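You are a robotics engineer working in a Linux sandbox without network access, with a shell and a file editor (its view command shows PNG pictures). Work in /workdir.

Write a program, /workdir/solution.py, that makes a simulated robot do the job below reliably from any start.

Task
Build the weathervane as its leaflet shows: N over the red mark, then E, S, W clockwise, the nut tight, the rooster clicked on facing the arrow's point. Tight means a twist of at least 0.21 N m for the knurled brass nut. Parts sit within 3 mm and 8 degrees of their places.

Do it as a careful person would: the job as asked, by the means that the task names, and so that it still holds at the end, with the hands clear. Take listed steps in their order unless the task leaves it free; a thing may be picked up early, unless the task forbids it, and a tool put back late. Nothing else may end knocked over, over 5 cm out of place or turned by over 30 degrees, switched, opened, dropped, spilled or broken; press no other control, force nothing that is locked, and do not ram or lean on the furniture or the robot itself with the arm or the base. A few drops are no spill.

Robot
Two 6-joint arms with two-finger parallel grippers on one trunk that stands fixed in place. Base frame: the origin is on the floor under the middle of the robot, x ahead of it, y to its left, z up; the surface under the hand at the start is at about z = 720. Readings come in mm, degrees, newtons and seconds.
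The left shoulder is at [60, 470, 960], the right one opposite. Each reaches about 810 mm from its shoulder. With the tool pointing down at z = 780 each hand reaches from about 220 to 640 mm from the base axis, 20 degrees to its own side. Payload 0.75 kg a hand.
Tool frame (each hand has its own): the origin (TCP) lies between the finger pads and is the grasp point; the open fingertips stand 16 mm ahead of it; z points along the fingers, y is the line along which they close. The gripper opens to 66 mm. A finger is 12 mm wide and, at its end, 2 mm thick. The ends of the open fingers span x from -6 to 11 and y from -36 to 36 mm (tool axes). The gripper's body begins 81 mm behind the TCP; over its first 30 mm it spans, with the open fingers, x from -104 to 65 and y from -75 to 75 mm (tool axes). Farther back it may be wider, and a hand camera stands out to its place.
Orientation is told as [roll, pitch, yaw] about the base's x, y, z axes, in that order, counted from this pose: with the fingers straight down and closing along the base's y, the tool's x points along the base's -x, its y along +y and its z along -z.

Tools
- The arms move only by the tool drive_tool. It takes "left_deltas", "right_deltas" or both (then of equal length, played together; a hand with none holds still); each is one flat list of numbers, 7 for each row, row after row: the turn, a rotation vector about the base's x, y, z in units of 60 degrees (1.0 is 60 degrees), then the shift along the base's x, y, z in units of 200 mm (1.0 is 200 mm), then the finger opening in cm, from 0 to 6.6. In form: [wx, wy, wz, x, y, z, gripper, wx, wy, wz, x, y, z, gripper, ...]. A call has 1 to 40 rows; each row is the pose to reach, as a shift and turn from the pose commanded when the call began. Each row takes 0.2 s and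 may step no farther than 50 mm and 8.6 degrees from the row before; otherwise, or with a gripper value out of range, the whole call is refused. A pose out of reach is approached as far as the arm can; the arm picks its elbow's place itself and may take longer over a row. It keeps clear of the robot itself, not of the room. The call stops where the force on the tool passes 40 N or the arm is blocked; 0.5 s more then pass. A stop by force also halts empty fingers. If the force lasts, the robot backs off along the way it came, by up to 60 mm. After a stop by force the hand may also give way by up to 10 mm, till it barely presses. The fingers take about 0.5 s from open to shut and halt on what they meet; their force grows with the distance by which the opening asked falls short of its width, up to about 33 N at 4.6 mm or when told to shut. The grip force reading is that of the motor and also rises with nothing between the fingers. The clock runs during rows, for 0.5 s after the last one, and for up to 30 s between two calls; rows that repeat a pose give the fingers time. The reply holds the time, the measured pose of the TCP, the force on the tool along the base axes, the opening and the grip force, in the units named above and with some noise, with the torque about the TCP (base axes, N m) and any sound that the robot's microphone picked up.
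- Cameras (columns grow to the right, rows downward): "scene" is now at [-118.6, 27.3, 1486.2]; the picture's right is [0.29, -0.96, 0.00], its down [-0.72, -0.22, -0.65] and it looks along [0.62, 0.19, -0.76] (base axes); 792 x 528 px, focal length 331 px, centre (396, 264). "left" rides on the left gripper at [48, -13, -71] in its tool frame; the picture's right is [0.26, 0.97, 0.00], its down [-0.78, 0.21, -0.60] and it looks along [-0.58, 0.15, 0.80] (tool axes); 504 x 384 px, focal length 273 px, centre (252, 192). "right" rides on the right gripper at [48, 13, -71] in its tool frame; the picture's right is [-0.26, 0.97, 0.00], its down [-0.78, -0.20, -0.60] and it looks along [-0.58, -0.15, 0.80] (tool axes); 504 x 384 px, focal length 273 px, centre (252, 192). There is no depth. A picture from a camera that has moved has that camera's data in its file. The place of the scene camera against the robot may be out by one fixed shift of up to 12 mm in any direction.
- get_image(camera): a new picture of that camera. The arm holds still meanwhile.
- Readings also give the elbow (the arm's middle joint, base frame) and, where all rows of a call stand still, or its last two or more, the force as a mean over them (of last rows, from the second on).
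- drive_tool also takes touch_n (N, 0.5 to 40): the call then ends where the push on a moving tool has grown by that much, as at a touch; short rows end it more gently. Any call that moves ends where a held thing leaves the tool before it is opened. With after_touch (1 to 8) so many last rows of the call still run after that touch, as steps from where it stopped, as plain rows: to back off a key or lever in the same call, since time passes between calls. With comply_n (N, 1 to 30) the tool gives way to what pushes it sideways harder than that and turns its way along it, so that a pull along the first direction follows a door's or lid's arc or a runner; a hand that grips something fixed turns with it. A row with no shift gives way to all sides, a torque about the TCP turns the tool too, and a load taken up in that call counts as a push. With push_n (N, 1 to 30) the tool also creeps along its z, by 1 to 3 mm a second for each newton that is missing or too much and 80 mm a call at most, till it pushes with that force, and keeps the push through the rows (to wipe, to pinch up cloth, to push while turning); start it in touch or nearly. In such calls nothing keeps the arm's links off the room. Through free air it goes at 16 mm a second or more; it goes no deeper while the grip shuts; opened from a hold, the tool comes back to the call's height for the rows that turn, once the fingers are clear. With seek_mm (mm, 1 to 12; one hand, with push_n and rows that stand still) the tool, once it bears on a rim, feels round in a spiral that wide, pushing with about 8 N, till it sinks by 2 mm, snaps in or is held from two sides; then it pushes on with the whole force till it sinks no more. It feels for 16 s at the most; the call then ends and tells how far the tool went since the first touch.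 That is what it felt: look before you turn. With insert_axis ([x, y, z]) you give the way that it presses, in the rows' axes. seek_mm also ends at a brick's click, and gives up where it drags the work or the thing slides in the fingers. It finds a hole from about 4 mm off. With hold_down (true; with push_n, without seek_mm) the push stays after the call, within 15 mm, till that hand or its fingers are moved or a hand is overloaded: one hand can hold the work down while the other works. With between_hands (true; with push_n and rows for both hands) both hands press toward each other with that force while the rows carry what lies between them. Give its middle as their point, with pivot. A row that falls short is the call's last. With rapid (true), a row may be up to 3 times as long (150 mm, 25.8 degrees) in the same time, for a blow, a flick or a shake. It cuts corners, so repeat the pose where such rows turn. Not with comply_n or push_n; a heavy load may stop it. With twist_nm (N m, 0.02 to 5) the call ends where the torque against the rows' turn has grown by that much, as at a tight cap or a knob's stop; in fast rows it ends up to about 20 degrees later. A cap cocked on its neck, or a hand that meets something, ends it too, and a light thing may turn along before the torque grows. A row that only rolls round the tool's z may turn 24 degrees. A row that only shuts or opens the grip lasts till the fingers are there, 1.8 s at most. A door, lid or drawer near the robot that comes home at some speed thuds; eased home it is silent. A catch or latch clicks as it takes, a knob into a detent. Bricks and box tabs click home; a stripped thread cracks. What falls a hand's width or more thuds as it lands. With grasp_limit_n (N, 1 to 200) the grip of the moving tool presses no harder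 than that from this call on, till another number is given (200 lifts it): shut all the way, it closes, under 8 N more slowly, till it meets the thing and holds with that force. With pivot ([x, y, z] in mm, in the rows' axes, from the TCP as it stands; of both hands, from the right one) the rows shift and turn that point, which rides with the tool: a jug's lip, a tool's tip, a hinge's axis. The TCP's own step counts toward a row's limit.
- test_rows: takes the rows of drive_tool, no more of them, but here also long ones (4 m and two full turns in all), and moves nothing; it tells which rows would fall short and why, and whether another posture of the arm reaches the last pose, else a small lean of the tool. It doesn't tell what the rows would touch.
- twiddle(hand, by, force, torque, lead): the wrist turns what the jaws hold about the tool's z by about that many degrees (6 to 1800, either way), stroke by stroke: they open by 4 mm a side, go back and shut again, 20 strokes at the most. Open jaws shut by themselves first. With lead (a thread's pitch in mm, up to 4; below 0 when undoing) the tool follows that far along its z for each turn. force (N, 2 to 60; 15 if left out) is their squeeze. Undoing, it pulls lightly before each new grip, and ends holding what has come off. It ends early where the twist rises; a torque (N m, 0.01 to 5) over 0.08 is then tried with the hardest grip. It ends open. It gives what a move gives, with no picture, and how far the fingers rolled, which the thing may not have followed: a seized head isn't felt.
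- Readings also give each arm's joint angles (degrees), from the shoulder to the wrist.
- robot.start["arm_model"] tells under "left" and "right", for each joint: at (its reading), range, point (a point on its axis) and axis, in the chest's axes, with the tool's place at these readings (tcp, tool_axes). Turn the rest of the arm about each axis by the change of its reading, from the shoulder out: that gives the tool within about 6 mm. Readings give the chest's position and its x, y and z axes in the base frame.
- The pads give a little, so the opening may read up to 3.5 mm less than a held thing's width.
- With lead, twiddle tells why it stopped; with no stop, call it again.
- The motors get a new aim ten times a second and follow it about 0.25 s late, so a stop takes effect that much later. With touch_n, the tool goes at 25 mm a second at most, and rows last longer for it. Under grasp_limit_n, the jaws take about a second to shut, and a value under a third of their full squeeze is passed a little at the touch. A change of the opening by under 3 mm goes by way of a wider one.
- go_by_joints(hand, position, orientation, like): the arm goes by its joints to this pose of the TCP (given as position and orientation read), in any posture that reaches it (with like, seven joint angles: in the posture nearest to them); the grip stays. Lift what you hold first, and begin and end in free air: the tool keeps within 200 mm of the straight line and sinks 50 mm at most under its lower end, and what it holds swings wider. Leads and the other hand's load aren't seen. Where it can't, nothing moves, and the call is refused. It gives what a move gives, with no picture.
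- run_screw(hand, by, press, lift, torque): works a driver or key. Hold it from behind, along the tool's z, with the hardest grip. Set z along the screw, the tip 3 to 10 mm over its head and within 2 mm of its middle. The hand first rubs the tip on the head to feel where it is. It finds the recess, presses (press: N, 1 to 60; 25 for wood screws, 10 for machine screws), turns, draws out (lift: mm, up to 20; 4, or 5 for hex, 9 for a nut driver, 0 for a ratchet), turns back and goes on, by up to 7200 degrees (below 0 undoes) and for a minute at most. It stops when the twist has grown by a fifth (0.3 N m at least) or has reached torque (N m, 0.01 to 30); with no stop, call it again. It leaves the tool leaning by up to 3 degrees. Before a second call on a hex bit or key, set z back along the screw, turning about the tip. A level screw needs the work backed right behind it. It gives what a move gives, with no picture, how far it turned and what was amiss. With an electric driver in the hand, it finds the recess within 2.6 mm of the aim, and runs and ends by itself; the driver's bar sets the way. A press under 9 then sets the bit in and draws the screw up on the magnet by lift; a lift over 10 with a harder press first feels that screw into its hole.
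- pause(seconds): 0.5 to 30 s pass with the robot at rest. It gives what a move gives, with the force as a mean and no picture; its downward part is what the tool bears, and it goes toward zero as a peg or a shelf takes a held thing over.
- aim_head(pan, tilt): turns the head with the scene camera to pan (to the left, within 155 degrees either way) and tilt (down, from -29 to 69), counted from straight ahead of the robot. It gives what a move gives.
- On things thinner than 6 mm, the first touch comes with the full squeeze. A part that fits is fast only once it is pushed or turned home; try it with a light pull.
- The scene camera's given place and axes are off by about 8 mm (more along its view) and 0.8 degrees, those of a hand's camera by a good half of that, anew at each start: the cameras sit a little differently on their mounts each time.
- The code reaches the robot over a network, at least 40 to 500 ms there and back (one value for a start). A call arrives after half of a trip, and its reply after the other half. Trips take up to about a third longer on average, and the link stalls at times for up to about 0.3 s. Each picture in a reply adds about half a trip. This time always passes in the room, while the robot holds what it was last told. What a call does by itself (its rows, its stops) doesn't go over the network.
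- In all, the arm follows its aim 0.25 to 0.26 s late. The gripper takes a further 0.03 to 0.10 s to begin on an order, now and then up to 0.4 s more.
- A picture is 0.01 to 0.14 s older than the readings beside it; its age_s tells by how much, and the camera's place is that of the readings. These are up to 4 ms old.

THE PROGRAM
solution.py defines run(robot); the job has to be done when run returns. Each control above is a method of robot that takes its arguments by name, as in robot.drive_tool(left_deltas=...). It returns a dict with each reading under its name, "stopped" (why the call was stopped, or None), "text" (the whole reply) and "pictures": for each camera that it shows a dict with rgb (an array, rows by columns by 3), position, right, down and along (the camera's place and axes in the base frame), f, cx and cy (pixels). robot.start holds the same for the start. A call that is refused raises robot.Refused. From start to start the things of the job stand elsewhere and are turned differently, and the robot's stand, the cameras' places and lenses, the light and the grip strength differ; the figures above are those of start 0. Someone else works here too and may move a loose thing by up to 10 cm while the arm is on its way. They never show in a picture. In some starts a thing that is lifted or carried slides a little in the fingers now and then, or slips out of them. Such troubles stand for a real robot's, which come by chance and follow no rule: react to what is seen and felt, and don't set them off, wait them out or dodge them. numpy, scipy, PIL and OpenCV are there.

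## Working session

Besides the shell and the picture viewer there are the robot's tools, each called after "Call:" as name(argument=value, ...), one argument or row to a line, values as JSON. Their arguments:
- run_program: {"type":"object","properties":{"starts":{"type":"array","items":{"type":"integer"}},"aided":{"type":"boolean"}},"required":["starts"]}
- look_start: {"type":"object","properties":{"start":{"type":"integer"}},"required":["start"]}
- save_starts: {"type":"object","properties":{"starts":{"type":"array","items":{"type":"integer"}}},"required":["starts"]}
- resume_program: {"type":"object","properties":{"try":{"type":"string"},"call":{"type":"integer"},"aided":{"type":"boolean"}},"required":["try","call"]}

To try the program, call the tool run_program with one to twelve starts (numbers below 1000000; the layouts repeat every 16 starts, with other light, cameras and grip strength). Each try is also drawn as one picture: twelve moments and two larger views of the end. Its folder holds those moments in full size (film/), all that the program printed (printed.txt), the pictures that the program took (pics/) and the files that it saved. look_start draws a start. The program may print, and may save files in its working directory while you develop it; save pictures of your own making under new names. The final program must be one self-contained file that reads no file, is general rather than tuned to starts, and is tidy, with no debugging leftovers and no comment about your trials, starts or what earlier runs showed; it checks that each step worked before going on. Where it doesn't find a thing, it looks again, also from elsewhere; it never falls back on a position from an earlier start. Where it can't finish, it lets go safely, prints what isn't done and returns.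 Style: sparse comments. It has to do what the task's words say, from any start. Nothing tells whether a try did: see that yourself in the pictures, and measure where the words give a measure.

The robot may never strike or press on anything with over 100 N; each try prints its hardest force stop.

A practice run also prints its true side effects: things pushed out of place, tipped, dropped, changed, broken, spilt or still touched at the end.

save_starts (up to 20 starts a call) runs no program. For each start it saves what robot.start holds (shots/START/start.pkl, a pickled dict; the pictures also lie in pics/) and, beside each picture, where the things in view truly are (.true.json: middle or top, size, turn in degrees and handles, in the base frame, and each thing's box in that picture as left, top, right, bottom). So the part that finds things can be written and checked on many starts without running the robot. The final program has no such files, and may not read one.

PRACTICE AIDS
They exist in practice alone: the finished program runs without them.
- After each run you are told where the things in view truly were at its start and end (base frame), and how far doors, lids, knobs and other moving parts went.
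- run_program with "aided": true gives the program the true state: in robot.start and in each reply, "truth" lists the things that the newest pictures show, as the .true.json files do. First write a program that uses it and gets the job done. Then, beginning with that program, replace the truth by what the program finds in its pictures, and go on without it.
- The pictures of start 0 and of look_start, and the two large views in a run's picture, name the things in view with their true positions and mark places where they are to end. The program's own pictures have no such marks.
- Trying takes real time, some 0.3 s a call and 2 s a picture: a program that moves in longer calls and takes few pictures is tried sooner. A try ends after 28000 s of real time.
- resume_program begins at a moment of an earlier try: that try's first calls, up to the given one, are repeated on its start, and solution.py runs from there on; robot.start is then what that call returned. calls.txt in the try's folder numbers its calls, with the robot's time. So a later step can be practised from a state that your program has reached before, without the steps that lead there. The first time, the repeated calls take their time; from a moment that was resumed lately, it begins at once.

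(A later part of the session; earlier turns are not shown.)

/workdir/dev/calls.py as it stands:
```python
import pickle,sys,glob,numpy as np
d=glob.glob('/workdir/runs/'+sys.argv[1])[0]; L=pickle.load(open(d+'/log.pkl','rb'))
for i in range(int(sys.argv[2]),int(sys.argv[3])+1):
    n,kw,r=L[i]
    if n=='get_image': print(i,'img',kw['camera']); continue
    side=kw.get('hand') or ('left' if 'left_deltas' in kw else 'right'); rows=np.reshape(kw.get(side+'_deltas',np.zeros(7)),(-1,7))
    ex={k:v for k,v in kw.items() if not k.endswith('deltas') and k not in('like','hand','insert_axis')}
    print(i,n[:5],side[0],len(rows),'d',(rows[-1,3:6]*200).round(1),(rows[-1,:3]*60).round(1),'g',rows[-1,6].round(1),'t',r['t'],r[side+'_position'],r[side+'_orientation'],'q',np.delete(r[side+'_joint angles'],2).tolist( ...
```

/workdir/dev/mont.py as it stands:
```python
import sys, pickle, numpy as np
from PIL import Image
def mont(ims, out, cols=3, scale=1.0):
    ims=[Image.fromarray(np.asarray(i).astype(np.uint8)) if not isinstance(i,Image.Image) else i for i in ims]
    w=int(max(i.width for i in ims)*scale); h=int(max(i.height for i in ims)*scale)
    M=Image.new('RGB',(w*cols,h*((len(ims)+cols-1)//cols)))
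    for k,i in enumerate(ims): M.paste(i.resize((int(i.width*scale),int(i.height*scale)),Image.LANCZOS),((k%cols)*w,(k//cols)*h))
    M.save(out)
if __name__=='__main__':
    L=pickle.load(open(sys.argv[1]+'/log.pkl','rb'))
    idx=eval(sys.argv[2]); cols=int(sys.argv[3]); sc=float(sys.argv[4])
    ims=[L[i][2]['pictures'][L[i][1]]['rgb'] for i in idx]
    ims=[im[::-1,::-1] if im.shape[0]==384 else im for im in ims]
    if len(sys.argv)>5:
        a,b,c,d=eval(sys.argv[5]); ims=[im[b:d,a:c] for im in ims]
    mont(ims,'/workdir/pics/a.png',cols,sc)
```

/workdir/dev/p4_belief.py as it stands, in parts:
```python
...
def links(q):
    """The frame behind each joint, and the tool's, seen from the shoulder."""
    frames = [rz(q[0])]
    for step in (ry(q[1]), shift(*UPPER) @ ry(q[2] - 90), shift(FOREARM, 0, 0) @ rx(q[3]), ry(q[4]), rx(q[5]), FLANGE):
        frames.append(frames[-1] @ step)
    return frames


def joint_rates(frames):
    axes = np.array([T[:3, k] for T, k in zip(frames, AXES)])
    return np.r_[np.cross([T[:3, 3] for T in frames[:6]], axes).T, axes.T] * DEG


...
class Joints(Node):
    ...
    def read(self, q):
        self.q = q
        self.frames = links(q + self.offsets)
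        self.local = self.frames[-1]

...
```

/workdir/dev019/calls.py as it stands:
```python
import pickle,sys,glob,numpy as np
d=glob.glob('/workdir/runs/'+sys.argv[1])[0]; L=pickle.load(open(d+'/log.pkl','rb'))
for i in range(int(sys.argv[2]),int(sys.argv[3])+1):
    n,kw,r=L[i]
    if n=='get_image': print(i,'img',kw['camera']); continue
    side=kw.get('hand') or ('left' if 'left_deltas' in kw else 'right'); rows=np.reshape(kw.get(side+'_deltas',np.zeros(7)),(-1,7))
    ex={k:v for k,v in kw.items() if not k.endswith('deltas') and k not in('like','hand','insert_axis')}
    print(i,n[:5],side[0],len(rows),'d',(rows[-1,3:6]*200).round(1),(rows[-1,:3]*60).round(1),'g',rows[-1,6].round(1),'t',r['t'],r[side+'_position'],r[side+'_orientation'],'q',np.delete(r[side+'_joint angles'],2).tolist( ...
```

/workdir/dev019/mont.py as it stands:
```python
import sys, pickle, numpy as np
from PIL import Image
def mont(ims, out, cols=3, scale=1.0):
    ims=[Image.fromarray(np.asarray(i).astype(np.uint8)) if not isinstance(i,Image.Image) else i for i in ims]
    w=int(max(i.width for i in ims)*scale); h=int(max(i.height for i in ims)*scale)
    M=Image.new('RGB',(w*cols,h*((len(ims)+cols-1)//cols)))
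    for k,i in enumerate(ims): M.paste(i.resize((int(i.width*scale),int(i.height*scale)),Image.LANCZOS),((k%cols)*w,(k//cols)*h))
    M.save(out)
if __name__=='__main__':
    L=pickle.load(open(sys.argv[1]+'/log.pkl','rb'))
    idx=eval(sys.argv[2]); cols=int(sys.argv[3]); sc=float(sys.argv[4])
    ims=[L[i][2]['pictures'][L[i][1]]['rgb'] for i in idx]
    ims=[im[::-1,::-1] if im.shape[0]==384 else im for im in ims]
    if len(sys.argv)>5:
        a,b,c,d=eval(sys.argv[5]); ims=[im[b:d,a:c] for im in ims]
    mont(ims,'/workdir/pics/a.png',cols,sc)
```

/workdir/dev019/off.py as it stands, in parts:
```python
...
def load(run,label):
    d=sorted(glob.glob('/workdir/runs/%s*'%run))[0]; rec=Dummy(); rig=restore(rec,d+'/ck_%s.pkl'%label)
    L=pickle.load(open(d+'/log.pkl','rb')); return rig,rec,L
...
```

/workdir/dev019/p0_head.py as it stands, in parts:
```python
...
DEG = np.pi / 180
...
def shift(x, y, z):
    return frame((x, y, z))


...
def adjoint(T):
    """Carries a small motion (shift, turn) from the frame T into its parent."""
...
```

```bash
cd /workdir; python3 dev/calls.py 020_start12 75 79 | cut -c1-260; python3 dev/calls.py 020_start13 339 343 | cut -c1-260; cd runs; for s in 14 15 17 18; do echo == $s; grep -v "cands\|  read\|MOVED" 020_start$s/trace.txt | grep -B3 -A0 "RAISE\|!!\|seek" | cut -c1-200; done
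```

```text
75 drive l 2 d [0. 0. 0.] [0. 0. 0.] g 0.0 t 284.2 [433.2, 181.1, 773.8] [-1.8, -45.7, 51.0] q [54.9, 48.0, 84.5, -48.0, 69.4, 131.8] F [0.3, -3.1, 6.7] 7.8  
76 drive l 19 d [-41.  -12.8  27. ] [ -1.9  -4.5 -58.4] g 0.0 t 288.8 [397.1, 184.8, 782.3] [-4.6, -47.4, -3.2] q [53.7, 29.8, 126.0, -111.9, 33.7, 153.2] F [14.9, -4.1, -13.8] 10.8  
77 drive l 7 d [ -6.7 -12.9 -14.4] [ 1.5  0.7 -2.7] g 0.0 t 290.9 [394.2, 177.7, 782.3] [-4.1, -47.5, -5.2] q [54.5, 30.0, 125.6, -112.0, 33.5, 152.4] F [-4.4, 20.1, 11.8] 10.8  
78 drive l 7 d [-2.4 -4.5 -0.2] [-0.1  0.1 -0.4] g 0.0 t 293.2 [383.0, 156.9, 782.4] [-4.5, -47.4, -8.0] q [57.0, 30.4, 124.4, -111.8, 32.7, 151.6] F [-0.8, -1.8, -1.1] 0.2  ['stopped in row 7 (left hand): the held thing left the tool; the commanded pose is no
79 go_by l 1 d [0. 0. 0.] [0. 0. 0.] g 0.0 t 294.1 [382.7, 156.7, 782.5] [-4.5, -47.4, -7.9] q [57.1, 30.4, 124.5, -111.7, 32.8, 151.7] F [2.8, -2.5, -1.8] 0.2 {'position': [385.24122803542775, 152.80153469973214, 791.843068382326], 'orientation': [-5.88732309
339 img left
340 drive l 2 d [0. 0. 0.] [0. 0. 0.] g 0.0 t 788.0 [348.5, 65.9, 934.6] [-1.3, -1.7, 91.3] q [55.3, 30.6, 69.8, -2.1, 80.3, 146.9] F [6.1, -9.5, 11.9] 4.7  
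341 drive l 2 d [0. 0. 0.] [0. 0. 0.] g 4.2 t 790.0 [348.2, 65.8, 934.5] [-1.2, -1.7, 91.3] q [55.3, 30.6, 69.8, -2.0, 80.4, 146.9] F [2.5, -5.1, 2.1] 41.4  
342 drive l 5 d [ 0.6 -1.1 68. ] [-2.1 -1.4  0.3] g 4.2 t 791.5 [348.8, 65.5, 977.6] [-1.3, -1.7, 91.7] q [55.3, 29.5, 63.2, -2.0, 87.9, 147.0] F [-1.3, 1.0, -7.9] 41.4  
343 drive l 16 d [-25.9 309.2 147.6] [ 13.4 -20.  -90.1] g 4.2 t 795.5 [325.6, 371.9, 1146.8] [-7.2, -18.8, 1.3] q [20.3, -25.5, 100.4, -0.1, 85.0, 20.4] F [9.0, -5.6, 10.6] 41.4  
== 14
[178 501s 2346r]   see (1.0 -1.8 226.0 y104.8 l0.3) R.van:- R.bas:70 R.lar:87 R.rod:71 (1.0 -1.6 225.8 y104.9 l0.5) T(-0 -1 224 y111 l1)
[181 509s 2359r]   see (0.3 -2.1 225.1 y105.0 l0.7) L.van:- R.van:- L.bas:83 L.lar:82 L.rod:82 R.bas:71 R.lar:87 R.rod:72 (-0.5 -2.4 224.3 y105.1 l0.5) T(-1 -2 224 y111 l1)
[184 512s 2364r]   see (-0.2 -0.6 213.7 y105.1 l0.1) L.van:- R.van:- L.bas:83 L.lar:81 L.rod:83 R.bas:69 R.lar:85 R.rod:71 (-0.4 -0.5 213.3 y105.0 l0.2) T(-1 -1 213 y111 l1)
[195 539s 2401r] !! drive_tool ['the right tool went since the first touch: [-0.1, -0.3, -7.9]', 'stopped in row 2 (right hand): it sank and bears again, or is held from two sides; the commanded pose 
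[196 540s 2403r]   pressed (4,) {'seek_mm': 3} moved [ -0.4  -1.8 -19.4]
--
[202 547s 2421r] == step 5 cpu 382
[208 567s 2442r] took cross L0 w24 x0(0.1) open 23.1 L.cro:75 err [-0.3  0.2  0.2]
[210 569s 2448r]  lifted L.cro:69 in hand [ 0.   0.   0.1  0.4 -0.   0.1] 23.1
[211 572s 2452r] !! drive_tool ['stopped in row 9 (left hand): the held thing left the tool; the commanded pose is now the measured one']
[212 573s 2454r] RAISE the cross slipped out of the left hand 
[212 573s 2454r] TROUBLE None  [None, None]
[214 577s 2462r]  base (304.9 112.4 729.9 y-129.9 l0.1) (304.9 112.4 729.9 y-129.9 l0.1) base true [305.0, 109.0, 831.0] yaw -130.0 tilt 0 z [729.0, 934.0]
[236 634s 2540r]  reloc 10 R.bas:- R.bas:- R.bas:- R.bas:64 L.boa:74 L.boa:87 L.boa:70 L.boa:81 L.boa:79 R.boa:74 R.boa:78 R.boa:72 R.boa:87 R.boa:70 err [1. 1. 0.] yaw 0 lean 0/0
[236 634s 2543r]  seek cross sma:38/168 nut:42/149 N:51/377 E:57/417 S:49/401 W:60/609 arr:70/2774 roo:67/2306 cross true [302.0, 246.0, 748.0] yaw -94.0 tilt 9 z [729.0, 768.0]
--
[285 763s 2694r]   see (-1.8 0.4 227.5 y-89.8 l0.8) R.van:72 R.bas:69 R.sma:72 R.rod:- (-1.3 0.4 228.0 y-90.5 l1.5) T(-1 1 227 y47 l3)
[288 769s 2704r]   see (-1.8 -0.0 226.6 y-90.5 l1.4) L.van:59 R.van:71 L.bas:64 L.sma:91 L.rod:70 R.bas:68 R.sma:70 R.rod:- (-1.4 -0.3 225.8 y-90.6 l1.4) T(-1 -1 225 y47 l3)
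[293 776s 2714r]   see (-0.5 -0.4 212.8 y-89.8 l0.3) L.van:58 R.van:71 L.bas:65 L.sma:81 L.rod:67 R.bas:69 R.sma:70 R.rod:- (0.1 -0.6 212.7 y-89.8 l0.4) T(1 -1 212 y48 l2)
[305 815s 2775r]   pressed (4,) {'seek_mm': 3} moved [ -0.5   1.8 -15.5]
--
[329 865s 2833r]   see (-0.9 -0.5 223.0 y45.5 l0.7) R.van:57 L.van:67 R.bas:73 R.nut:59 R.rod:62 L.bas:68 L.nut:79 L.rod:68 (-0.9 -0.5 223.1 y45.4 l1.2) T(-2 -1 224 y-172 l2)
[332 869s 2839r]   see (-0.3 -0.5 215.1 y45.1 l0.1) R.van:55 L.van:67 R.bas:73 R.nut:66 R.rod:62 L.bas:73 L.nut:81 L.rod:76 (0.4 -0.9 215.2 y45.0 l0.8) T(-1 0 216 y-172 l1)
[338 877s 2850r]   see (-0.9 0.0 213.7 y45.1 l0.2) R.van:56 L.van:66 R.bas:75 R.nut:64 R.rod:65 L.bas:73 L.nut:80 L.rod:75 (-1.6 0.5 213.9 y44.8 l0.3) T(-3 0 215 y-172 l2)
[344 892s 2864r] !! drive_tool ['the left tool went since the first touch: [-2.2, 1.3, -9.2]', 'stopped in row 2 (left hand): it sank and bears again, or is held from two sides; the commanded pose is 
[345 893s 2866r]   pressed (4,) {'seek_mm': 3} moved [-2.2  1.9 -8.8]
--
[439 1147s 3167r]   see (-0.0 0.0 171.0 y0.0 l0.0) R.van:60 L.van:67 R.bas:68 R.nut:62 R.rod:64 L.bas:71 L.nut:78 L.rod:86 (-0.1 0.1 170.3 y-2.3 l0.4) T(0 0 171 y95 l0)
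[446 1169s 3195r]  stroke 273 0.00 [-53.3  17.4  93.6  -7.5  69.5 138.5] 25.1 [0.13, 0.01, 0.15] False T(0 0 170 y-175 l0) base true [300.0, 113.0, 831.0] yaw -134.0 tilt 0 z [729.0, 934.0]
[452 1181s 3208r]   see (-0.0 0.0 170.2 y0.0 l0.0) R.van:60 L.van:68 R.bas:71 R.nut:57 R.rod:70 L.bas:69 L.nut:77 L.rod:84 (0.0 0.5 169.8 y9.9 l0.4) T(0 0 170 y-175 l0)
[459 1196s 3223r] !! drive_tool ['stopped in row 4 (left hand): the torque grew by the amount asked; the commanded pose is now the measured one']
== 15
[52 200s 1234r]  letters [('N', 'err [-0.  0. -1.] yaw 0 lean 0/0'), ('E', 'err [-1. -0. -0.] yaw -0 lean 1/0'), ('S', 'err [-1.  0. -1.] yaw -2 lean 0/0'), ('W', 'err [-0. -0. -1.] yaw 0 lean 1/0')]
[52 200s 1234r] == step 1 cpu 189
[62 255s 1685r] took arrow L25 w18 x0(2.3) open 17.3 L.arr:78 L.E:- L.W:- L.roo:- err [-3.4  1.1 -1.9]
[63 257s 1688r] !! drive_tool ['stops so far: 1, the hardest at 40 N', 'stopped in row 4 (left hand): the force on the tool passed its limit at 40 N (the readings are from after the ']
[65 258s 1693r]  lifted L.arr:78 in hand [-2.2  1.1 -2.5 -0.1  0.4 -0.5] 17.3
[66 262s 1700r] !! drive_tool ['stops so far: 2, the hardest at 40 N', 'stopped in row 4 (left hand): the force on the tool passed its limit at 40 N (the readings are from after the ']
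[67 263s 1702r] RAISE the left arm was stopped on its way 
--
[230 705s 2440r]   see (-1.4 -0.7 224.0 y89.9 l0.3) L.van:- L.bas:76 L.cro:67 L.rod:- (-0.9 -0.5 219.9 y90.1 l0.7) T(-2 0 216 y0 l1)
[233 712s 2456r]   see (0.1 -0.2 220.0 y90.0 l0.8) R.van:71 L.van:- R.bas:69 R.cro:43 R.rod:69 L.bas:78 L.cro:73 L.rod:- (-0.2 -0.2 219.8 y89.9 l0.9) T(-1 1 217 y0 l1)
[236 716s 2464r]   see (0.0 0.4 215.1 y90.2 l0.1) R.van:- L.van:- R.bas:72 R.cro:43 R.rod:72 L.bas:79 L.cro:73 L.rod:- (-0.0 0.3 214.9 y90.3 l0.1) T(-1 1 213 y0 l0)
[242 732s 2482r] RAISE the cross slipped out of the left hand 
[242 732s 2482r] TROUBLE None  [None, None]
[243 735s 2490r] !! drive_tool ['stops so far: 3, the hardest at 40 N', 'stopped in row 5 (left hand): the force on the tool passed its limit at 40 N (the readings are from after the ']
[244 736s 2492r] RAISE the left arm was stopped on its way 
[249 749s 2515r]  base (424.5 185.2 729.3 y-55.3 l0.3) (424.5 185.2 729.3 y-55.3 l0.3) base true [426.0, 185.0, 831.0] yaw -56.0 tilt 0 z [729.0, 934.0]
[271 820s 2593r]  reloc 10 R.bas:- R.bas:- R.bas:68 R.bas:- L.boa:83 L.boa:78 L.boa:55 L.boa:80 L.boa:76 R.boa:74 R.boa:67 R.boa:63 R.boa:76 R.boa:60 err [2. 3. 0.] yaw 1 lean 0/0
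[271 820s 2595r]  seek cross sma:40/186 nut:65/748 N:43/432 E:31/389 S:28/403 W:41/668 arr:70/997 roo:60/2460 cross true [426.0, 185.0, 871.0] yaw -56.0 tilt 0 z [863.0, 879.0]
[271 820s 2604r]  seek E  E true [513.0, -39.0, 754.0] yaw -45.0 tilt 0 z [729.0, 779.0]
[271 820s 2615r]  seek S  S true [469.0, -83.0, 754.0] yaw -45.0 tilt 0 z [729.0, 779.0]
[271 820s 2625r]  seek cross  cross true [426.0, 185.0, 871.0] yaw -56.0 tilt 0 z [863.0, 879.0]
[281 875s 2675r]  found cross L.cro:63 L.cro:- L.cro:62 L.cro:60 L.cro:73 R.cro:51 R.cro:- R.cro:- R.cro:59 R.cro:- L.cro:66 L.cro:66 L.cro:- R.cro:- err [-0. -0. -0.] yaw -0 lean 1/0
[281 875s 2675r]  seek E  E true [513.0, -39.0, 754.0] yaw -45.0 tilt 0 z [729.0, 779.0]
[285 903s 2706r]  found E L.E:- L.E:- L.E:69 R.E:- R.E:81 R.E:63 R.E:- R.E:- L.E:60 L.E:81 L.E:- R.E:- R.E:57 R.E:64 err [ 0. -0. -0.] yaw -1 lean 0/0
[285 903s 2706r]  seek S  S true [469.0, -83.0, 754.0] yaw -45.0 tilt 0 z [729.0, 779.0]
--
[289 928s 2743r] == step 6 cpu 477
[298 952s 2761r] took small ball R55 w27 x0(6.9) open 24.9 R.sma:54 R.E:- R.S:- err [ 0.1 -0.3  0.4]
[300 954s 2765r]  lifted R.sma:80 in hand [-3.4 -0.4  1.2 -2.3 23.6  1.7] 24.9
[300 954s 2765r] RAISE the right arm can't reach there 
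--
[483 1475s 3345r]   see (-0.0 0.0 171.0 y0.0 l0.0) R.van:56 L.van:66 R.bas:66 R.nut:56 R.rod:59 L.bas:70 L.nut:75 L.rod:75 (0.3 -0.1 171.9 y2.7 l0.2) T(0 0 170 y42 l0)
[490 1500s 3374r]  stroke 279 0.00 [-38.1  23.4  84.9  -0.9  69.7 133.7] 25.0 [-0.03, 0.02, 0.2] False T(0 0 170 y133 l0) base true [426.0, 184.0, 831.0] yaw -56.0 tilt 0 z [729.0, 934.0]
[496 1513s 3385r]   see (0.0 0.0 170.3 y0.0 l0.0) R.van:55 L.van:69 R.bas:72 R.nut:70 R.rod:72 L.bas:74 L.nut:79 L.rod:81 (1.0 0.0 171.3 y4.6 l1.2) T(0 0 170 y133 l0)
[500 1523s 3393r] !! drive_tool ['stops so far: 3, the hardest at 40 N', 'stopped in row 4 (left hand): the torque grew by the amount asked; the commanded pose is now the measured one']
== 17
[151 452s 1876r]   see (1.8 -0.0 223.3 y-89.8 l0.2) L.van:- L.bas:77 L.roo:82 L.rod:74 (1.9 0.3 223.6 y-90.1 l0.7) T(2 -1 223 y90 l0)
[155 464s 1895r]   see (3.0 0.6 223.2 y-90.1 l0.8) R.van:76 L.van:- R.bas:74 R.roo:84 R.rod:75 L.bas:80 L.roo:81 L.rod:73 (2.8 0.1 223.3 y-90.0 l0.4) T(3 0 223 y90 l0)
[159 470s 1906r]   see (0.5 -0.0 211.3 y-90.0 l0.1) R.van:76 L.van:- R.bas:74 R.roo:83 R.rod:74 L.bas:84 L.roo:81 L.rod:77 (0.2 -0.1 211.1 y-90.1 l0.3) T(1 -0 211 y90 l0)
[169 500s 1946r]   pressed (4,) {'seek_mm': 3} moved [ -0.6   0.  -81.9]
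--
[186 546s 2023r]   see (3.0 1.3 224.7 y0.2 l0.3) L.van:- L.bas:76 L.lar:83 L.rod:76 (2.4 1.7 224.0 y-0.2 l0.7) T(3 2 224 y-23 l0)
[189 554s 2036r]   see (1.7 2.2 221.9 y-0.1 l0.5) R.van:72 L.van:- R.bas:73 R.lar:83 R.rod:74 L.bas:73 L.lar:86 L.rod:74 (1.6 2.3 221.5 y-0.3 l0.6) T(2 3 221 y-23 l1)
[192 558s 2043r]   see (0.0 0.3 215.3 y-0.0 l0.2) R.van:72 L.van:- R.bas:72 R.lar:85 R.rod:74 L.bas:76 L.lar:82 L.rod:75 (-0.1 0.3 215.3 y-0.4 l0.2) T(-1 1 214 y-23 l1)
[203 590s 2091r] !! drive_tool ['the left tool went since the first touch: [-0.2, 0.9, -59.5]', 'stopped in row 2 (left hand): it sank and bears again, or is held from two sides; the commanded pose is
[204 591s 2094r]   pressed (4,) {'seek_mm': 3} moved [ -0.2   1.1 -59.5]
--
[262 720s 2271r]   see (-4.4 -0.7 223.9 y0.2 l0.6) L.van:73 L.bas:74 L.sma:83 L.rod:67 (-5.0 -0.8 223.8 y-0.2 l0.9) T(-4 -1 223 y129 l2)
[265 728s 2286r]   see (-3.7 -1.1 223.4 y-0.3 l0.8) R.van:60 L.van:73 R.bas:76 R.sma:82 R.rod:72 L.bas:72 L.sma:83 L.rod:68 (-3.8 -1.1 223.2 y-0.8 l0.8) T(-3 -1 222 y129 l2)
[271 738s 2302r]   see (-0.4 0.7 206.2 y-0.1 l0.2) R.van:61 L.van:71 R.bas:76 R.sma:81 R.rod:72 L.bas:71 L.sma:83 L.rod:63 (-0.3 0.8 206.2 y-0.4 l0.3) T(0 0 205 y129 l2)
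[282 768s 2338r] !! drive_tool ['the left tool went since the first touch: [-0.8, 1.5, -15.6]', 'stopped in row 2 (left hand): it sank and bears again, or is held from two sides; the commanded pose is
[283 769s 2340r]   pressed (4,) {'seek_mm': 3} moved [ -0.8   1.9 -15.8]
--
[424 1152s 2845r]   see (-0.0 -0.0 171.3 y0.0 l0.0) R.van:66 L.van:68 R.bas:75 R.nut:60 R.rod:- L.bas:75 L.nut:72 L.rod:72 (0.1 -0.2 172.0 y6.3 l1.9) T(0 0 171 y168 l0)
[431 1175s 2872r]  stroke 273 0.00 [-59.3  44.9  47.1  -1.7  86.1 138.6] 24.9 [0.23, 0.09, 0.03] False T(0 0 171 y-102 l0) base true [343.0, -11.0, 831.0] yaw -75.0 tilt 0 z [729.0, 934.0]
[437 1188s 2890r]   see (-0.0 -0.0 170.5 y0.0 l0.0) R.van:65 L.van:68 R.bas:71 R.nut:52 R.rod:- L.bas:71 L.nut:74 L.rod:73 (-0.0 0.0 170.7 y2.2 l0.1) T(0 0 171 y-102 l0)
[444 1204s 2903r] !! drive_tool ['stops so far: 1, the hardest at 40 N', 'stopped in row 4 (left hand): the force on the tool passed its limit at 40 N (the readings are from after the ']
== 18
[233 600s 2226r]  thread False [-1.5 -0.4  5.8 -1.5  0.4 -1.1] [-2.5, 7.0, 15.7] T(1 -1 142 y-1 l4)
[236 605s 2240r]   see (-0.3 -1.4 215.2 y88.8 l1.5) R.van:75 L.van:- R.bas:75 R.cro:54 R.rod:75 L.bas:68 L.cro:69 L.rod:- (-1.2 -1.1 215.0 y88.8 l0.6) T(-1 -1 215 y-1 l1)
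[241 612s 2253r]   see (0.2 -0.5 213.7 y90.1 l0.3) R.van:74 L.van:- R.bas:73 R.cro:51 R.rod:73 L.bas:68 L.cro:69 L.rod:- (0.1 -0.3 214.0 y90.0 l0.4) T(1 -0 215 y0 l0)
[250 635s 2287r] !! drive_tool ['the left tool went since the first touch: [-1.9, 1.2, -13.4]', 'stopped in row 2 (left hand): it sank and bears again, or is held from two sides; the commanded pose is
[251 636s 2289r]   pressed (4,) {'seek_mm': 3} moved [ -1.9   1.3 -13.4]
[253 639s 2296r]  thread True [-1.   0.3  3.  -1.8  0.3 -1.2] [-4.9, 6.3, 13.9] T(1 -1 139 y-1 l4)
[258 643s 2310r]   see (-0.0 -0.1 134.0 y90.0 l0.0) R.van:72 L.van:66 R.bas:64 R.cro:53 R.rod:60 L.bas:62 L.cro:64 L.rod:51 (0.8 -0.3 137.9 y89.4 l4.1) T(0 0 139 y-1 l4)
[258 643s 2310r] RAISE the cross doesn't sit right 
[258 643s 2310r] TROUBLE None  [None, None]
[261 655s 2328r]  base (367.7 116.1 729.7 y-42.8 l0.3) (367.7 116.1 729.7 y-42.8 l0.3) base true [374.0, 117.0, 831.0] yaw -43.0 tilt 0 z [729.0, 934.0]
[283 716s 2403r]  reloc 10 R.bas:- R.bas:- R.bas:- R.bas:- L.boa:65 L.boa:91 L.boa:56 L.boa:88 L.boa:68 R.boa:76 R.boa:90 R.boa:78 R.boa:73 R.boa:61 err [1. 1. 0.] yaw 0 lean 0/0
[283 716s 2407r]  seek cross sma:61/663 nut:53/271 N:37/379 E:48/623 S:45/408 W:50/890 arr:66/2649 roo:60/2267 cross true [374.0, 116.0, 871.0] yaw -43.0 tilt 0 z [863.0, 879.0]
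--
[438 1150s 2959r]   see (-0.0 0.0 170.1 y0.0 l0.0) R.van:67 L.van:55 R.bas:82 R.nut:50 R.rod:- L.bas:66 L.nut:71 L.rod:78 (0.4 -0.1 171.0 y-1.4 l1.4) T(0 0 171 y19 l0)
[442 1166s 2978r]  stroke 273 0.00 [-47.4  24.   83.6  -3.1  70.4 133.5] 25.1 [-0.16, -0.21, 0.12] False T(0 0 170 y110 l0) base true [373.0, 119.0, 831.0] yaw -43.0 tilt 0 z [729.0, 934.0]
[448 1178s 2990r]   see (0.0 0.0 170.0 y0.0 l0.0) R.van:65 L.van:57 R.bas:81 R.nut:51 R.rod:- L.bas:67 L.nut:72 L.rod:75 (0.3 0.0 170.2 y-2.9 l0.2) T(0 0 170 y110 l0)
[455 1192s 3001r] !! drive_tool ['stopped in row 4 (left hand): the torque grew by the amount asked; the commanded pose is now the measured one']
```

```bash
cd /workdir; cat > dev/tt.py <<'E'
import pickle,sys
L=pickle.load(open('/workdir/runs/%s/log.pkl'%sys.argv[1],'rb')); last=None
for i in range(int(sys.argv[2]),int(sys.argv[3])+1):
    o=[(t['name'][-8:],t['centre'],t['yaw'],t['tilt']) for t in L[i][2].get('truth') or [] if any(k in t['name'] for k in sys.argv[4:])]
    if o and o!=last: print(i,*o); last=o
E
python3 dev/tt.py 020_start12 70 84 'vane base' board; echo; python3 dev/calls.py 020_start15 61 66 | cut -c1-190; python3 dev/tt.py 020_start15 60 75 arrow; python3 dev/calls.py 020_start15 237 243 | cut -c1-190;  python3 dev/tt.py 020_start15 236 245 cross; echo;  python3 dev/calls.py 020_start17 441 446 | cut -c1-190; grep -h "wring" runs/020_start17/trace.txt | cut -c1-70
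```

```text
70 ('ane base', [445.0, 177.0, 831.0], -45.0, 0) ('ts board', [396.0, 127.0, 730.0], -45.0, 0)
76 ('ane base', [412.0, 167.0, 831.0], -56.0, 0) ('ts board', [396.0, 127.0, 730.0], -45.0, 0)
77 ('ane base', [409.0, 160.0, 831.0], -56.0, 0) ('ts board', [396.0, 127.0, 730.0], -45.0, 0)
78 ('ane base', [411.0, 150.0, 831.0], -56.0, 0) ('ts board', [396.0, 127.0, 730.0], -45.0, 0)
80 ('ane base', [489.0, 220.0, 831.0], -27.0, 0)
82 ('ane base', [489.0, 220.0, 831.0], -27.0, 0) ('ts board', [396.0, 127.0, 730.0], -45.0, 0)
84 ('ane base', [489.0, 220.0, 831.0], -27.0, 0)

61 drive l 5 d [ 5.7 -1.1  8.1] [-0.7 -1.3 -0.2] g 3.1 t 253.9 [585.7, 88.2, 757.5] [1.8, -26.5, -75.9] q [30.8, 64.5, 44.7, 21.8, 52.2, -55.3] F [2.3, -1.3, 3.2] 31.1  
62 drive l 2 d [0. 0. 0.] [0. 0. 0.] g 0.0 t 255.4 [583.8, 87.0, 756.8] [1.5, -26.5, -75.8] q [30.9, 64.6, 44.8, 22.0, 52.3, -55.3] F [14.9, -8.2, 4.9] 17.3  
63 drive l 7 d [-0.1 -1.5 46. ] [-0.6 -0.5  0. ] g 0.0 t 257.1 [582.9, 87.8, 760.1] [1.2, -26.4, -75.3] q [30.9, 64.0, 45.4, 21.9, 52.5, -54.8] F [-0.6, 1.3, 0.9] 17.3  ['stops so far: 1, th
64 go_by l 1 d [0. 0. 0.] [0. 0. 0.] g 0.0 t 258.2 [582.9, 87.8, 760.1] [1.2, -26.4, -75.4] q [30.9, 64.0, 45.4, 21.9, 52.5, -54.8] F [10.6, -6.4, -3.1] 17.3 {'position': [589.5688889114491,
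65 img left
66 drive l 24 d [-270.   -32.3    4.5] [-0.9  4.4 43.9] g 0.0 t 261.7 [583.4, 87.1, 764.5] [1.6, -26.4, -75.7] q [31.0, 63.4, 45.5, 21.6, 52.5, -54.8] F [3.1, -1.6, 0.2] 17.3  ['stops so far
60 ('ne arrow', [583.0, 88.0, 746.0], -45.0, 0)
62 ('ne arrow', [584.0, 88.0, 746.0], -45.0, 0)
63 ('ne arrow', [584.0, 89.0, 749.0], -45.0, 1)
66 ('ne arrow', [584.0, 88.0, 753.0], -45.0, 0)
67 ('ne arrow', [584.0, 89.0, 753.0], -45.0, 0)
68 ('ne arrow', [360.0, 21.0, 772.0], 27.0, 2)
70 ('ne arrow', [363.0, 22.0, 752.0], 29.0, 0)
71 ('ne arrow', [365.0, 18.0, 746.0], 30.0, 1)
73 ('ne arrow', [365.0, 18.0, 746.0], 30.0, 0)
237 drive l 3 d [-0.2 -0.1 -6.3] [-0.2 -0.1 -0.3] g 0.0 t 720.5 [432.8, 186.8, 963.3] [-2.3, 44.4, 33.1] q [22.4, 37.6, 63.1, 38.0, 103.0, 57.2] F [-3.2, 2.0, 2.4] 23.2  ['stops so far: 2, t
238 drive l 7 d [  0.1  -0.  -11.1] [ 0. -0.  0.] g 0.0 t 722.9 [433.2, 186.3, 952.4] [-2.4, 44.5, 33.0] q [22.4, 38.2, 64.1, 37.8, 101.7, 56.1] F [6.3, -2.0, 5.3] 23.2  ['stops so far: 2, t
239 drive l 9 d [  0.2  -0.1 -28.4] [ 0.1 -0.   0. ] g 0.0 t 725.6 [433.3, 186.2, 927.3] [-3.1, 44.3, 32.2] q [22.4, 39.6, 66.6, 37.4, 98.5, 53.2] F [4.0, -0.4, 6.9] 23.2  ['stops so far: 2,
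240 drive l 5 d [-0.1 -0.   1.4] [ 0.3  0.2 -0. ] g 0.0 t 727.5 [432.8, 186.3, 926.1] [-2.9, 44.4, 32.3] q [22.4, 39.6, 66.7, 37.4, 98.4, 53.2] F [4.0, -0.5, 4.7] 23.2  ['stops so far: 2, th
241 drive l 5 d [ 0.   0.3 -1. ] [0.2 0.1 0.1] g 0.0 t 729.5 [432.6, 186.7, 924.7] [-2.4, 44.1, 32.8] q [22.5, 39.6, 66.8, 37.0, 98.3, 53.5] F [5.7, -0.5, 5.3] 23.2  ['stops so far: 2, the h
242 drive l 7 d [  0.3   0.5 -11.5] [-0.3 -0.1  0. ] g 0.0 t 731.9 [434.3, 183.5, 917.7] [-3.8, 44.2, 32.1] q [22.5, 40.2, 67.3, 37.6, 96.8, 52.4] F [10.8, -4.8, 9.2] 11.7  ['stops so far: 2
243 drive l 22 d [-108.9  187.1  238.2] [ 14.3 -63.6 -26.7] g 0.0 t 734.7 [430.2, 191.1, 924.0] [-5.5, 40.5, 24.7] q [23.4, 38.7, 67.1, 33.4, 98.1, 47.7] F [2.8, -4.2, 0.0] 5.3  ['stops so f
236 ('ss cross', [427.0, 185.0, 950.0], -56.0, 0)
237 ('ss cross', [427.0, 185.0, 944.0], -56.0, 0)
238 ('ss cross', [427.0, 185.0, 933.0], -56.0, 0)
239 ('ss cross', [428.0, 184.0, 908.0], -56.0, 2)
240 ('ss cross', [427.0, 184.0, 907.0], -56.0, 2)
241 ('ss cross', [427.0, 185.0, 906.0], -56.0, 2)
242 ('ss cross', [427.0, 185.0, 897.0], -59.0, 8)
243 ('ss cross', [424.0, 188.0, 889.0], -57.0, 6)
244 ('ss cross', [424.0, 188.0, 888.0], -56.0, 6)
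245 ('ss cross', [426.0, 185.0, 888.0], -56.0, 6)

441 drive l 5 d [-1.9 -0.2 -4.6] [ 0.6  0.4 -0.2] g 4.2 t 1199.1 [339.5, -14.7, 921.0] [0.1, 2.6, 74.6] q [59.3, 44.7, 47.4, 2.0, 86.2, 133.7] F [0.3, -0.7, -5.5] 42.0  
442 drive l 5 d [-0.8 -1.2 -3.1] [0.  0.1 0.2] g 4.2 t 1201.1 [338.7, -16.2, 922.5] [-0.1, 2.8, 74.9] q [59.5, 44.7, 47.1, 2.0, 86.2, 134.3] F [2.3, -2.4, -1.1] 42.0  
443 drive l 2 d [0. 0. 0.] [0. 0. 0.] g 0.0 t 1202.7 [338.8, -16.7, 922.6] [-0.2, 2.9, 74.9] q [59.5, 44.7, 47.1, 2.0, 86.0, 134.3] F [13.4, -22.4, 6.6] 25.0  
444 drive l 40 d [ 1.1 -1.5 11.3] [-2.1  7.6 86.4] g 0.0 t 1204.3 [338.2, -16.4, 923.2] [-0.7, 2.7, 63.2] q [59.6, 44.6, 47.1, 1.9, 86.2, 122.6] F [-2.4, 5.6, -0.3] 25.0 {'twist_nm': 0.2} ['
445 go_by l 1 d [0. 0. 0.] [0. 0. 0.] g 0.0 t 1205.5 [338.2, -16.3, 923.2] [-0.7, 2.7, 63.4] q [59.6, 44.6, 47.1, 1.9, 86.2, 122.8] F [-11.7, 18.5, -5.2] 25.0 {'position': [339.4367897354281
446 drive l 4 d [-0.   0.4  3.5] [-0.2 -0.5 -3.9] g 0.0 t 1207.2 [338.0, -16.2, 923.3] [-0.8, 2.6, 59.6] q [59.6, 44.7, 47.0, 1.9, 86.3, 119.1] F [-8.0, 15.1, -6.8] 25.0  ['stops so far: 1, 
[446 1207s 2909r]    wring -118.9 -119.1 [-0.47, -0.2, 0.06]
[447 1209s 2912r]    wring -116.4 -116.3 [0.23, 0.16, 0.04]
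[448 1211s 2915r]    wring -113.9 -114.1 [-0.43, -0.18, 0.06]
[449 1212s 2919r]    wring -111.4 -111.7 [0.4, 0.39, 0.01]
[450 1214s 2922r]    wring -108.9 -109.1 [-0.43, -0.13, 0.07]
[451 1216s 2925r]    wring -106.4 -106.6 [0.25, 0.05, 0.05]
[452 1218s 2928r]    wring -103.9 -103.9 [0.46, 0.18, 0.02]
[453 1220s 2931r]    wring -101.4 -101.6 [-0.48, -0.18, 0.09]
[454 1221s 2935r]    wring -98.9 -99.1 [0.08, -0.07, 0.05]
[455 1223s 2938r]    wring -96.4 -96.6 [0.48, 0.23, 0.02]
[456 1225s 2941r]    wring -93.9 -94.2 [0.28, 0.0, 0.04]
[457 1227s 2943r]    wring -91.4 -91.7 [0.25, -0.04, 0.04]
[458 1228s 2947r]    wring -88.9 -88.9 [0.33, 0.04, 0.03]
```

```bash
cd /workdir/dev; cat > f1.py <<'E'
from dl import *
import glob
np.set_printoptions(precision=1,suppress=True)
L=pickle.load(open('/workdir/runs/020_start15/log.pkl','rb')); print([l for l in L[63][2]['text'].split('\n') if 'stopped' in l])
for d in sorted(glob.glob('/workdir/runs/020_*'))+sorted(glob.glob('/workdir/runs/019_*')):
    L=pickle.load(open(d+'/log.pkl','rb')); o=[]
    for side,mir in (('left',np.array([-1,1,1,-1,1,-1])),('right',np.ones(6))):
        T=[]; Q=[];F=[]
        for name,kw,r in L:
            if name=='drive_tool' and side+'_deltas' in kw:
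                q=np.delete(r[side+'_joint angles'],2)*mir; fr=links(q); A=adjoint(shift(*-fr[-1][:3,3]))@joint_rates(fr)/DEG; A[:3]/=1000
                T.append(A.T@np.r_[r[side+'_force'],r[side+'_moment']]); Q.append(q[2]); F.append(np.linalg.norm(r[side+'_force']))
        T=np.array(T); o.append('%s t %s minq2 %.0f maxF %.0f'%(side[0],np.percentile(np.abs(T),92,axis=0).round(2).tolist(),min(Q),max(F)))
    print(d[-11:],*o,[ (i,round(r[2][('left' if 'left_deltas' in r[1] else 'right')+'_joint angles'][3])) for i,r in enumerate(L) if 'passed its limit' in str(r[2].get('stopped'))])
E
python3 f1.py
```

```text
['stopped in row 4 (left hand): the force on the tool passed its limit at 40 N (the readings are from after the stop); the commanded pose is now the measured one']
020_start10 l t [0.93, 3.3, 5.0, 0.52, 3.91, 0.08] minq2 44 maxF 30 r t [2.1, 3.46, 5.39, 0.7, 3.95, 0.1] minq2 44 maxF 26 []
020_start11 l t [0.99, 3.48, 6.03, 0.51, 4.37, 0.08] minq2 45 maxF 36 r t [2.46, 2.76, 5.59, 1.01, 4.24, 0.13] minq2 38 maxF 30 []
020_start12 l t [2.01, 3.04, 5.94, 0.67, 4.71, 0.08] minq2 42 maxF 33 r t [3.71, 3.43, 5.67, 0.75, 4.51, 0.12] minq2 38 maxF 29 []
020_start13 l t [1.66, 3.26, 4.94, 0.78, 3.66, 0.1] minq2 46 maxF 31 r t [2.71, 2.93, 4.86, 0.65, 3.85, 0.1] minq2 41 maxF 28 []
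020_start14 l t [1.08, 3.44, 4.65, 0.72, 3.23, 0.09] minq2 45 maxF 31 r t [2.55, 3.62, 6.8, 0.73, 5.31, 0.07] minq2 33 maxF 34 []
020_start15 l t [1.33, 2.8, 5.18, 0.67, 3.27, 0.09] minq2 45 maxF 30 r t [3.9, 3.72, 5.56, 0.8, 5.25, 0.11] minq2 37 maxF 30 [(63, 45), (66, 46), (243, 67)]
020_start16 l t [2.02, 4.36, 6.29, 0.7, 4.82, 0.09] minq2 39 maxF 39 r t [1.63, 3.24, 5.27, 0.81, 3.69, 0.09] minq2 43 maxF 29 []
020_start17 l t [1.09, 4.07, 5.95, 0.48, 4.22, 0.08] minq2 40 maxF 34 r t [1.36, 3.23, 6.01, 0.96, 4.86, 0.05] minq2 45 maxF 31 [(444, 47)]
020_start18 l t [1.18, 3.31, 4.06, 0.72, 3.04, 0.1] minq2 37 maxF 31 r t [3.15, 3.34, 5.5, 0.91, 4.16, 0.09] minq2 44 maxF 35 []
020_start22 l t [1.67, 3.31, 5.97, 0.77, 4.25, 0.08] minq2 35 maxF 34 r t [3.57, 2.37, 6.06, 0.9, 5.19, 0.11] minq2 40 maxF 31 []
/020_start8 l t [1.84, 4.03, 4.86, 0.65, 3.53, 0.09] minq2 42 maxF 33 r t [0.66, 4.55, 5.91, 0.31, 3.87, 0.07] minq2 44 maxF 30 []
/020_start9 l t [1.37, 3.14, 4.61, 0.62, 3.29, 0.09] minq2 53 maxF 27 r t [2.92, 2.49, 4.6, 0.6, 3.85, 0.09] minq2 40 maxF 27 []
/019_start0 l t [2.16, 3.43, 6.12, 0.77, 4.71, 0.08] minq2 33 maxF 37 r t [1.54, 3.68, 6.42, 0.71, 4.88, 0.08] minq2 36 maxF 33 []
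/019_start1 l t [1.59, 3.71, 6.11, 0.58, 4.69, 0.08] minq2 32 maxF 36 r t [2.69, 3.64, 6.16, 0.69, 5.15, 0.09] minq2 13 maxF 35 []
/019_start2 l t [1.35, 3.48, 5.26, 0.57, 3.96, 0.09] minq2 31 maxF 35 r t [2.3, 3.56, 6.37, 0.89, 4.95, 0.08] minq2 14 maxF 39 [(988, 90)]
/019_start3 l t [1.69, 3.78, 4.31, 0.88, 3.01, 0.17] minq2 11 maxF 29 r t [1.92, 2.71, 5.1, 0.7, 4.38, 0.09] minq2 41 maxF 29 []
/019_start4 l t [1.34, 3.86, 5.27, 0.52, 3.93, 0.08] minq2 39 maxF 29 r t [3.44, 2.68, 5.49, 0.96, 3.94, 0.11] minq2 33 maxF 31 []
/019_start5 l t [1.41, 3.59, 5.79, 0.58, 4.78, 0.07] minq2 36 maxF 34 r t [1.98, 3.47, 5.75, 0.62, 4.56, 0.09] minq2 38 maxF 31 []
/019_start6 l t [1.55, 2.74, 4.72, 0.65, 3.48, 0.1] minq2 44 maxF 28 r t [3.07, 2.74, 5.9, 0.76, 4.4, 0.08] minq2 36 maxF 31 []
/019_start7 l t [2.55, 3.51, 5.57, 0.8, 4.28, 0.09] minq2 31 maxF 36 r t [1.8, 3.65, 6.69, 0.71, 5.19, 0.09] minq2 27 maxF 36 []
```

```bash
cd /workdir/dev; cat > f2.py <<'E'
import pickle,glob,re,numpy as np
for d in sorted(glob.glob('/workdir/runs/020_*'))+sorted(glob.glob('/workdir/runs/019_*')):
    L=pickle.load(open(d+'/log.pkl','rb')); T=open(d+'/trace.txt').read()
    for m in re.finditer(r'\[(\d+) .*took base (.)(\d+)',T):
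        i=int(m[1]); side='left' if m[2]=='L' else 'right'; o=[]; B=lambda r:next(t for t in r['truth'] if t['name']=='weathervane base')
        while L[i+1][0]!='drive_tool' or L[i+1][1][side+'_deltas'][6]==0:
            i+=1
            if L[i][0]!='drive_tool': break
            D=np.array(L[i][1][side+'_deltas'][-7:]); a,b=B(L[i-1][2]),B(L[i][2])
            o.append('cmd %.0fmm %.0f° got %.0fmm %.0f° o%.1f'%(np.hypot(*D[3:5])*200,D[2]*60,np.hypot(*np.subtract(a['centre'],b['centre'])[:2]),b['yaw']-a['yaw'],L[i][2][side+'_opening']))
        print(d[-9:],m[2]+m[3],'grip %.0f'%L[int(m[1])][2][side+'_grip_force'],' | '.join(o[:2]),len(o))
E
python3 f2.py
```

```text
0_start10 L55 grip 33 cmd 148mm -15° got 139mm -14° o7.6 | cmd 9mm -0° got 8mm -1° o7.6 3
0_start11 R45 grip 33 cmd 152mm 0° got 134mm -2° o8.0 | cmd 16mm 2° got 10mm 0° o8.0 4
0_start12 L50 grip 26 cmd 43mm -58° got 34mm -11° o10.8 | cmd 15mm -3° got 8mm 0° o10.8 3
0_start13 L50 grip 27 cmd 157mm 0° got 147mm 2° o7.9 | cmd 7mm -1° got 4mm 0° o7.9 4
0_start14 L50 grip 32 cmd 126mm 2° got 128mm 1° o7.6 | cmd 8mm -0° got 8mm 0° o7.9 3
0_start15 L50 grip 24 cmd 27mm -44° got 20mm -11° o11.1 | cmd 1mm 0° got 0mm 0° o11.1 2
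0_start16 L50 grip 21 cmd 125mm -60° got 121mm -58° o8.1 | cmd 11mm -1° got 0mm 0° o8.2 5
0_start16 L50 grip 21 cmd 14mm -0° got 2mm -1° o7.8 | cmd 9mm 1° got 2mm 0° o7.8 4
0_start17 L45 grip 33 cmd 155mm 15° got 142mm 17° o8.0 | cmd 10mm -1° got 6mm 0° o8.0 4
0_start18 L50 grip 33 cmd 94mm 0° got 86mm 2° o8.0 | cmd 7mm -2° got 1mm 1° o8.0 4
0_start22 L45 grip 33 cmd 9mm -31° got 7mm -5° o10.4 | cmd 5mm -1° got 0mm 0° o10.5 5
0_start22 L45 grip 32 cmd 9mm -23° got 3mm -2° o10.1 | cmd 5mm 1° got 1mm -1° o10.2 4
0_start22 L45 grip 33 cmd 2mm -17° got 1mm -1° o9.6 | cmd 2mm 1° got 0mm 0° o9.6 2
0_start22 L45 grip 33 cmd 2mm -16° got 1mm -1° o9.6 | cmd 5mm 0° got 1mm 0° o9.6 4
20_start8 L45 grip 30 cmd 151mm -15° got 138mm -12° o8.2 | cmd 13mm -2° got 11mm -2° o8.2 3
20_start9 L50 grip 33 cmd 60mm -30° got 64mm -28° o7.7 | cmd 1mm 1° got 0mm 0° o7.7 2
19_start0 L50 grip 33 cmd 126mm -60° got 123mm -58° o7.9 | cmd 10mm 0° got 1mm 0° o7.9 5
19_start1 R50 grip 27 cmd 102mm -0° got 80mm -2° o7.8 | cmd 17mm 3° got 11mm 1° o7.9 4
19_start2 L50 grip 21 cmd 95mm 15° got 84mm 14° o7.8 | cmd 8mm -1° got 6mm 1° o7.8 3
19_start3 L50 grip 33 cmd 150mm -0° got 145mm 3° o7.9 | cmd 8mm -2° got 1mm 0° o7.9 4
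19_start4 L50 grip 33 cmd 67mm -31° got 64mm -30° o7.7 | cmd 6mm -0° got 0mm 0° o7.7 2
19_start5 R50 grip 33 cmd 132mm 16° got 119mm 12° o8.0 | cmd 12mm 1° got 11mm 1° o8.0 4
19_start6 L50 grip 33 cmd 70mm 0° got 65mm 2° o8.0 | cmd 9mm -2° got 1mm 0° o8.0 4
19_start7 L50 grip 33 cmd 148mm -15° got 141mm -13° o7.7 | cmd 10mm -1° got 1mm 0° o7.7 4
```

```bash
cd /workdir/dev; wc -c p*.py; cat mk.sh; cat ed.py; cat m.py
```

```text
  2575 p0_head.py
  6972 p1_geom.py
  5836 p2_models.py
  8992 p3_vision.py
  6922 p4_belief.py
 10415 p5_arm.py
 10729 p6_rig.py
 22228 p7_plan.py
 26601 p8_find.py
 21877 p9_job.py
  1161 plot.py
124308 total
#!/bin/bash
# usage: mk.sh "TRUTH=1;RESUME='';LAST=99" [extra files]
cd /workdir/dev; C="$1"; shift; (cat p[0-9]_*.py harness.py m.py "$@"; echo "CAP=2900;DROP={};RESUME='';LAST=99"; echo "$C") > ../solution.py; python3 -m py_compile ../solution.py && rm -rf ../__pycache__
def sub(f,*pairs):
    p='/workdir/dev/'+f; s=open(p).read()
    for a,b in zip(pairs[::2],pairs[1::2]):
        assert s.count(a)==1,(f,s.count(a),a[:70])
        s=s.replace(a,b)
    open(p,'w').write(s)
def cut(f,a,b,new):
    """replace from the start of a up to (not including) b; b=None: to the end"""
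    p='/workdir/dev/'+f; s=open(p).read(); assert s.count(a)==1,(f,s.count(a),a)
    i=s.index(a); j=len(s) if b is None else s.index(b,i+1); open(p,'w').write(s[:i]+new+s[j:])


def run(robot):
    rec=Rec(robot); instrument(rec); b=None
    try:
        b=Builder(rec); rec.rig=b.rig; k=first=0
        if RESUME: k=first=restore_job(rec,b,RESUME)
        for j,step in enumerate(b.steps()):
            if j>=min(first,2) and k<=LAST:
                step(); k+=1; mark_job(rec,b,k)
    except Cap: print('CAP')
    except Trouble as t: print('Gave up:',t)
    except Exception: _tb.print_exc(limit=-4,file=__import__('sys').stdout); rec.say(_tb.format_exc())
    finally:
        rec.t0=rec.t0; globals()['CAP']=1e9
        try: b.clear_hands()
        except Exception: rec.say(_tb.format_exc())
        rec.save(); print(rec.n,'calls',[a for a,_ in b.remaining()])
```

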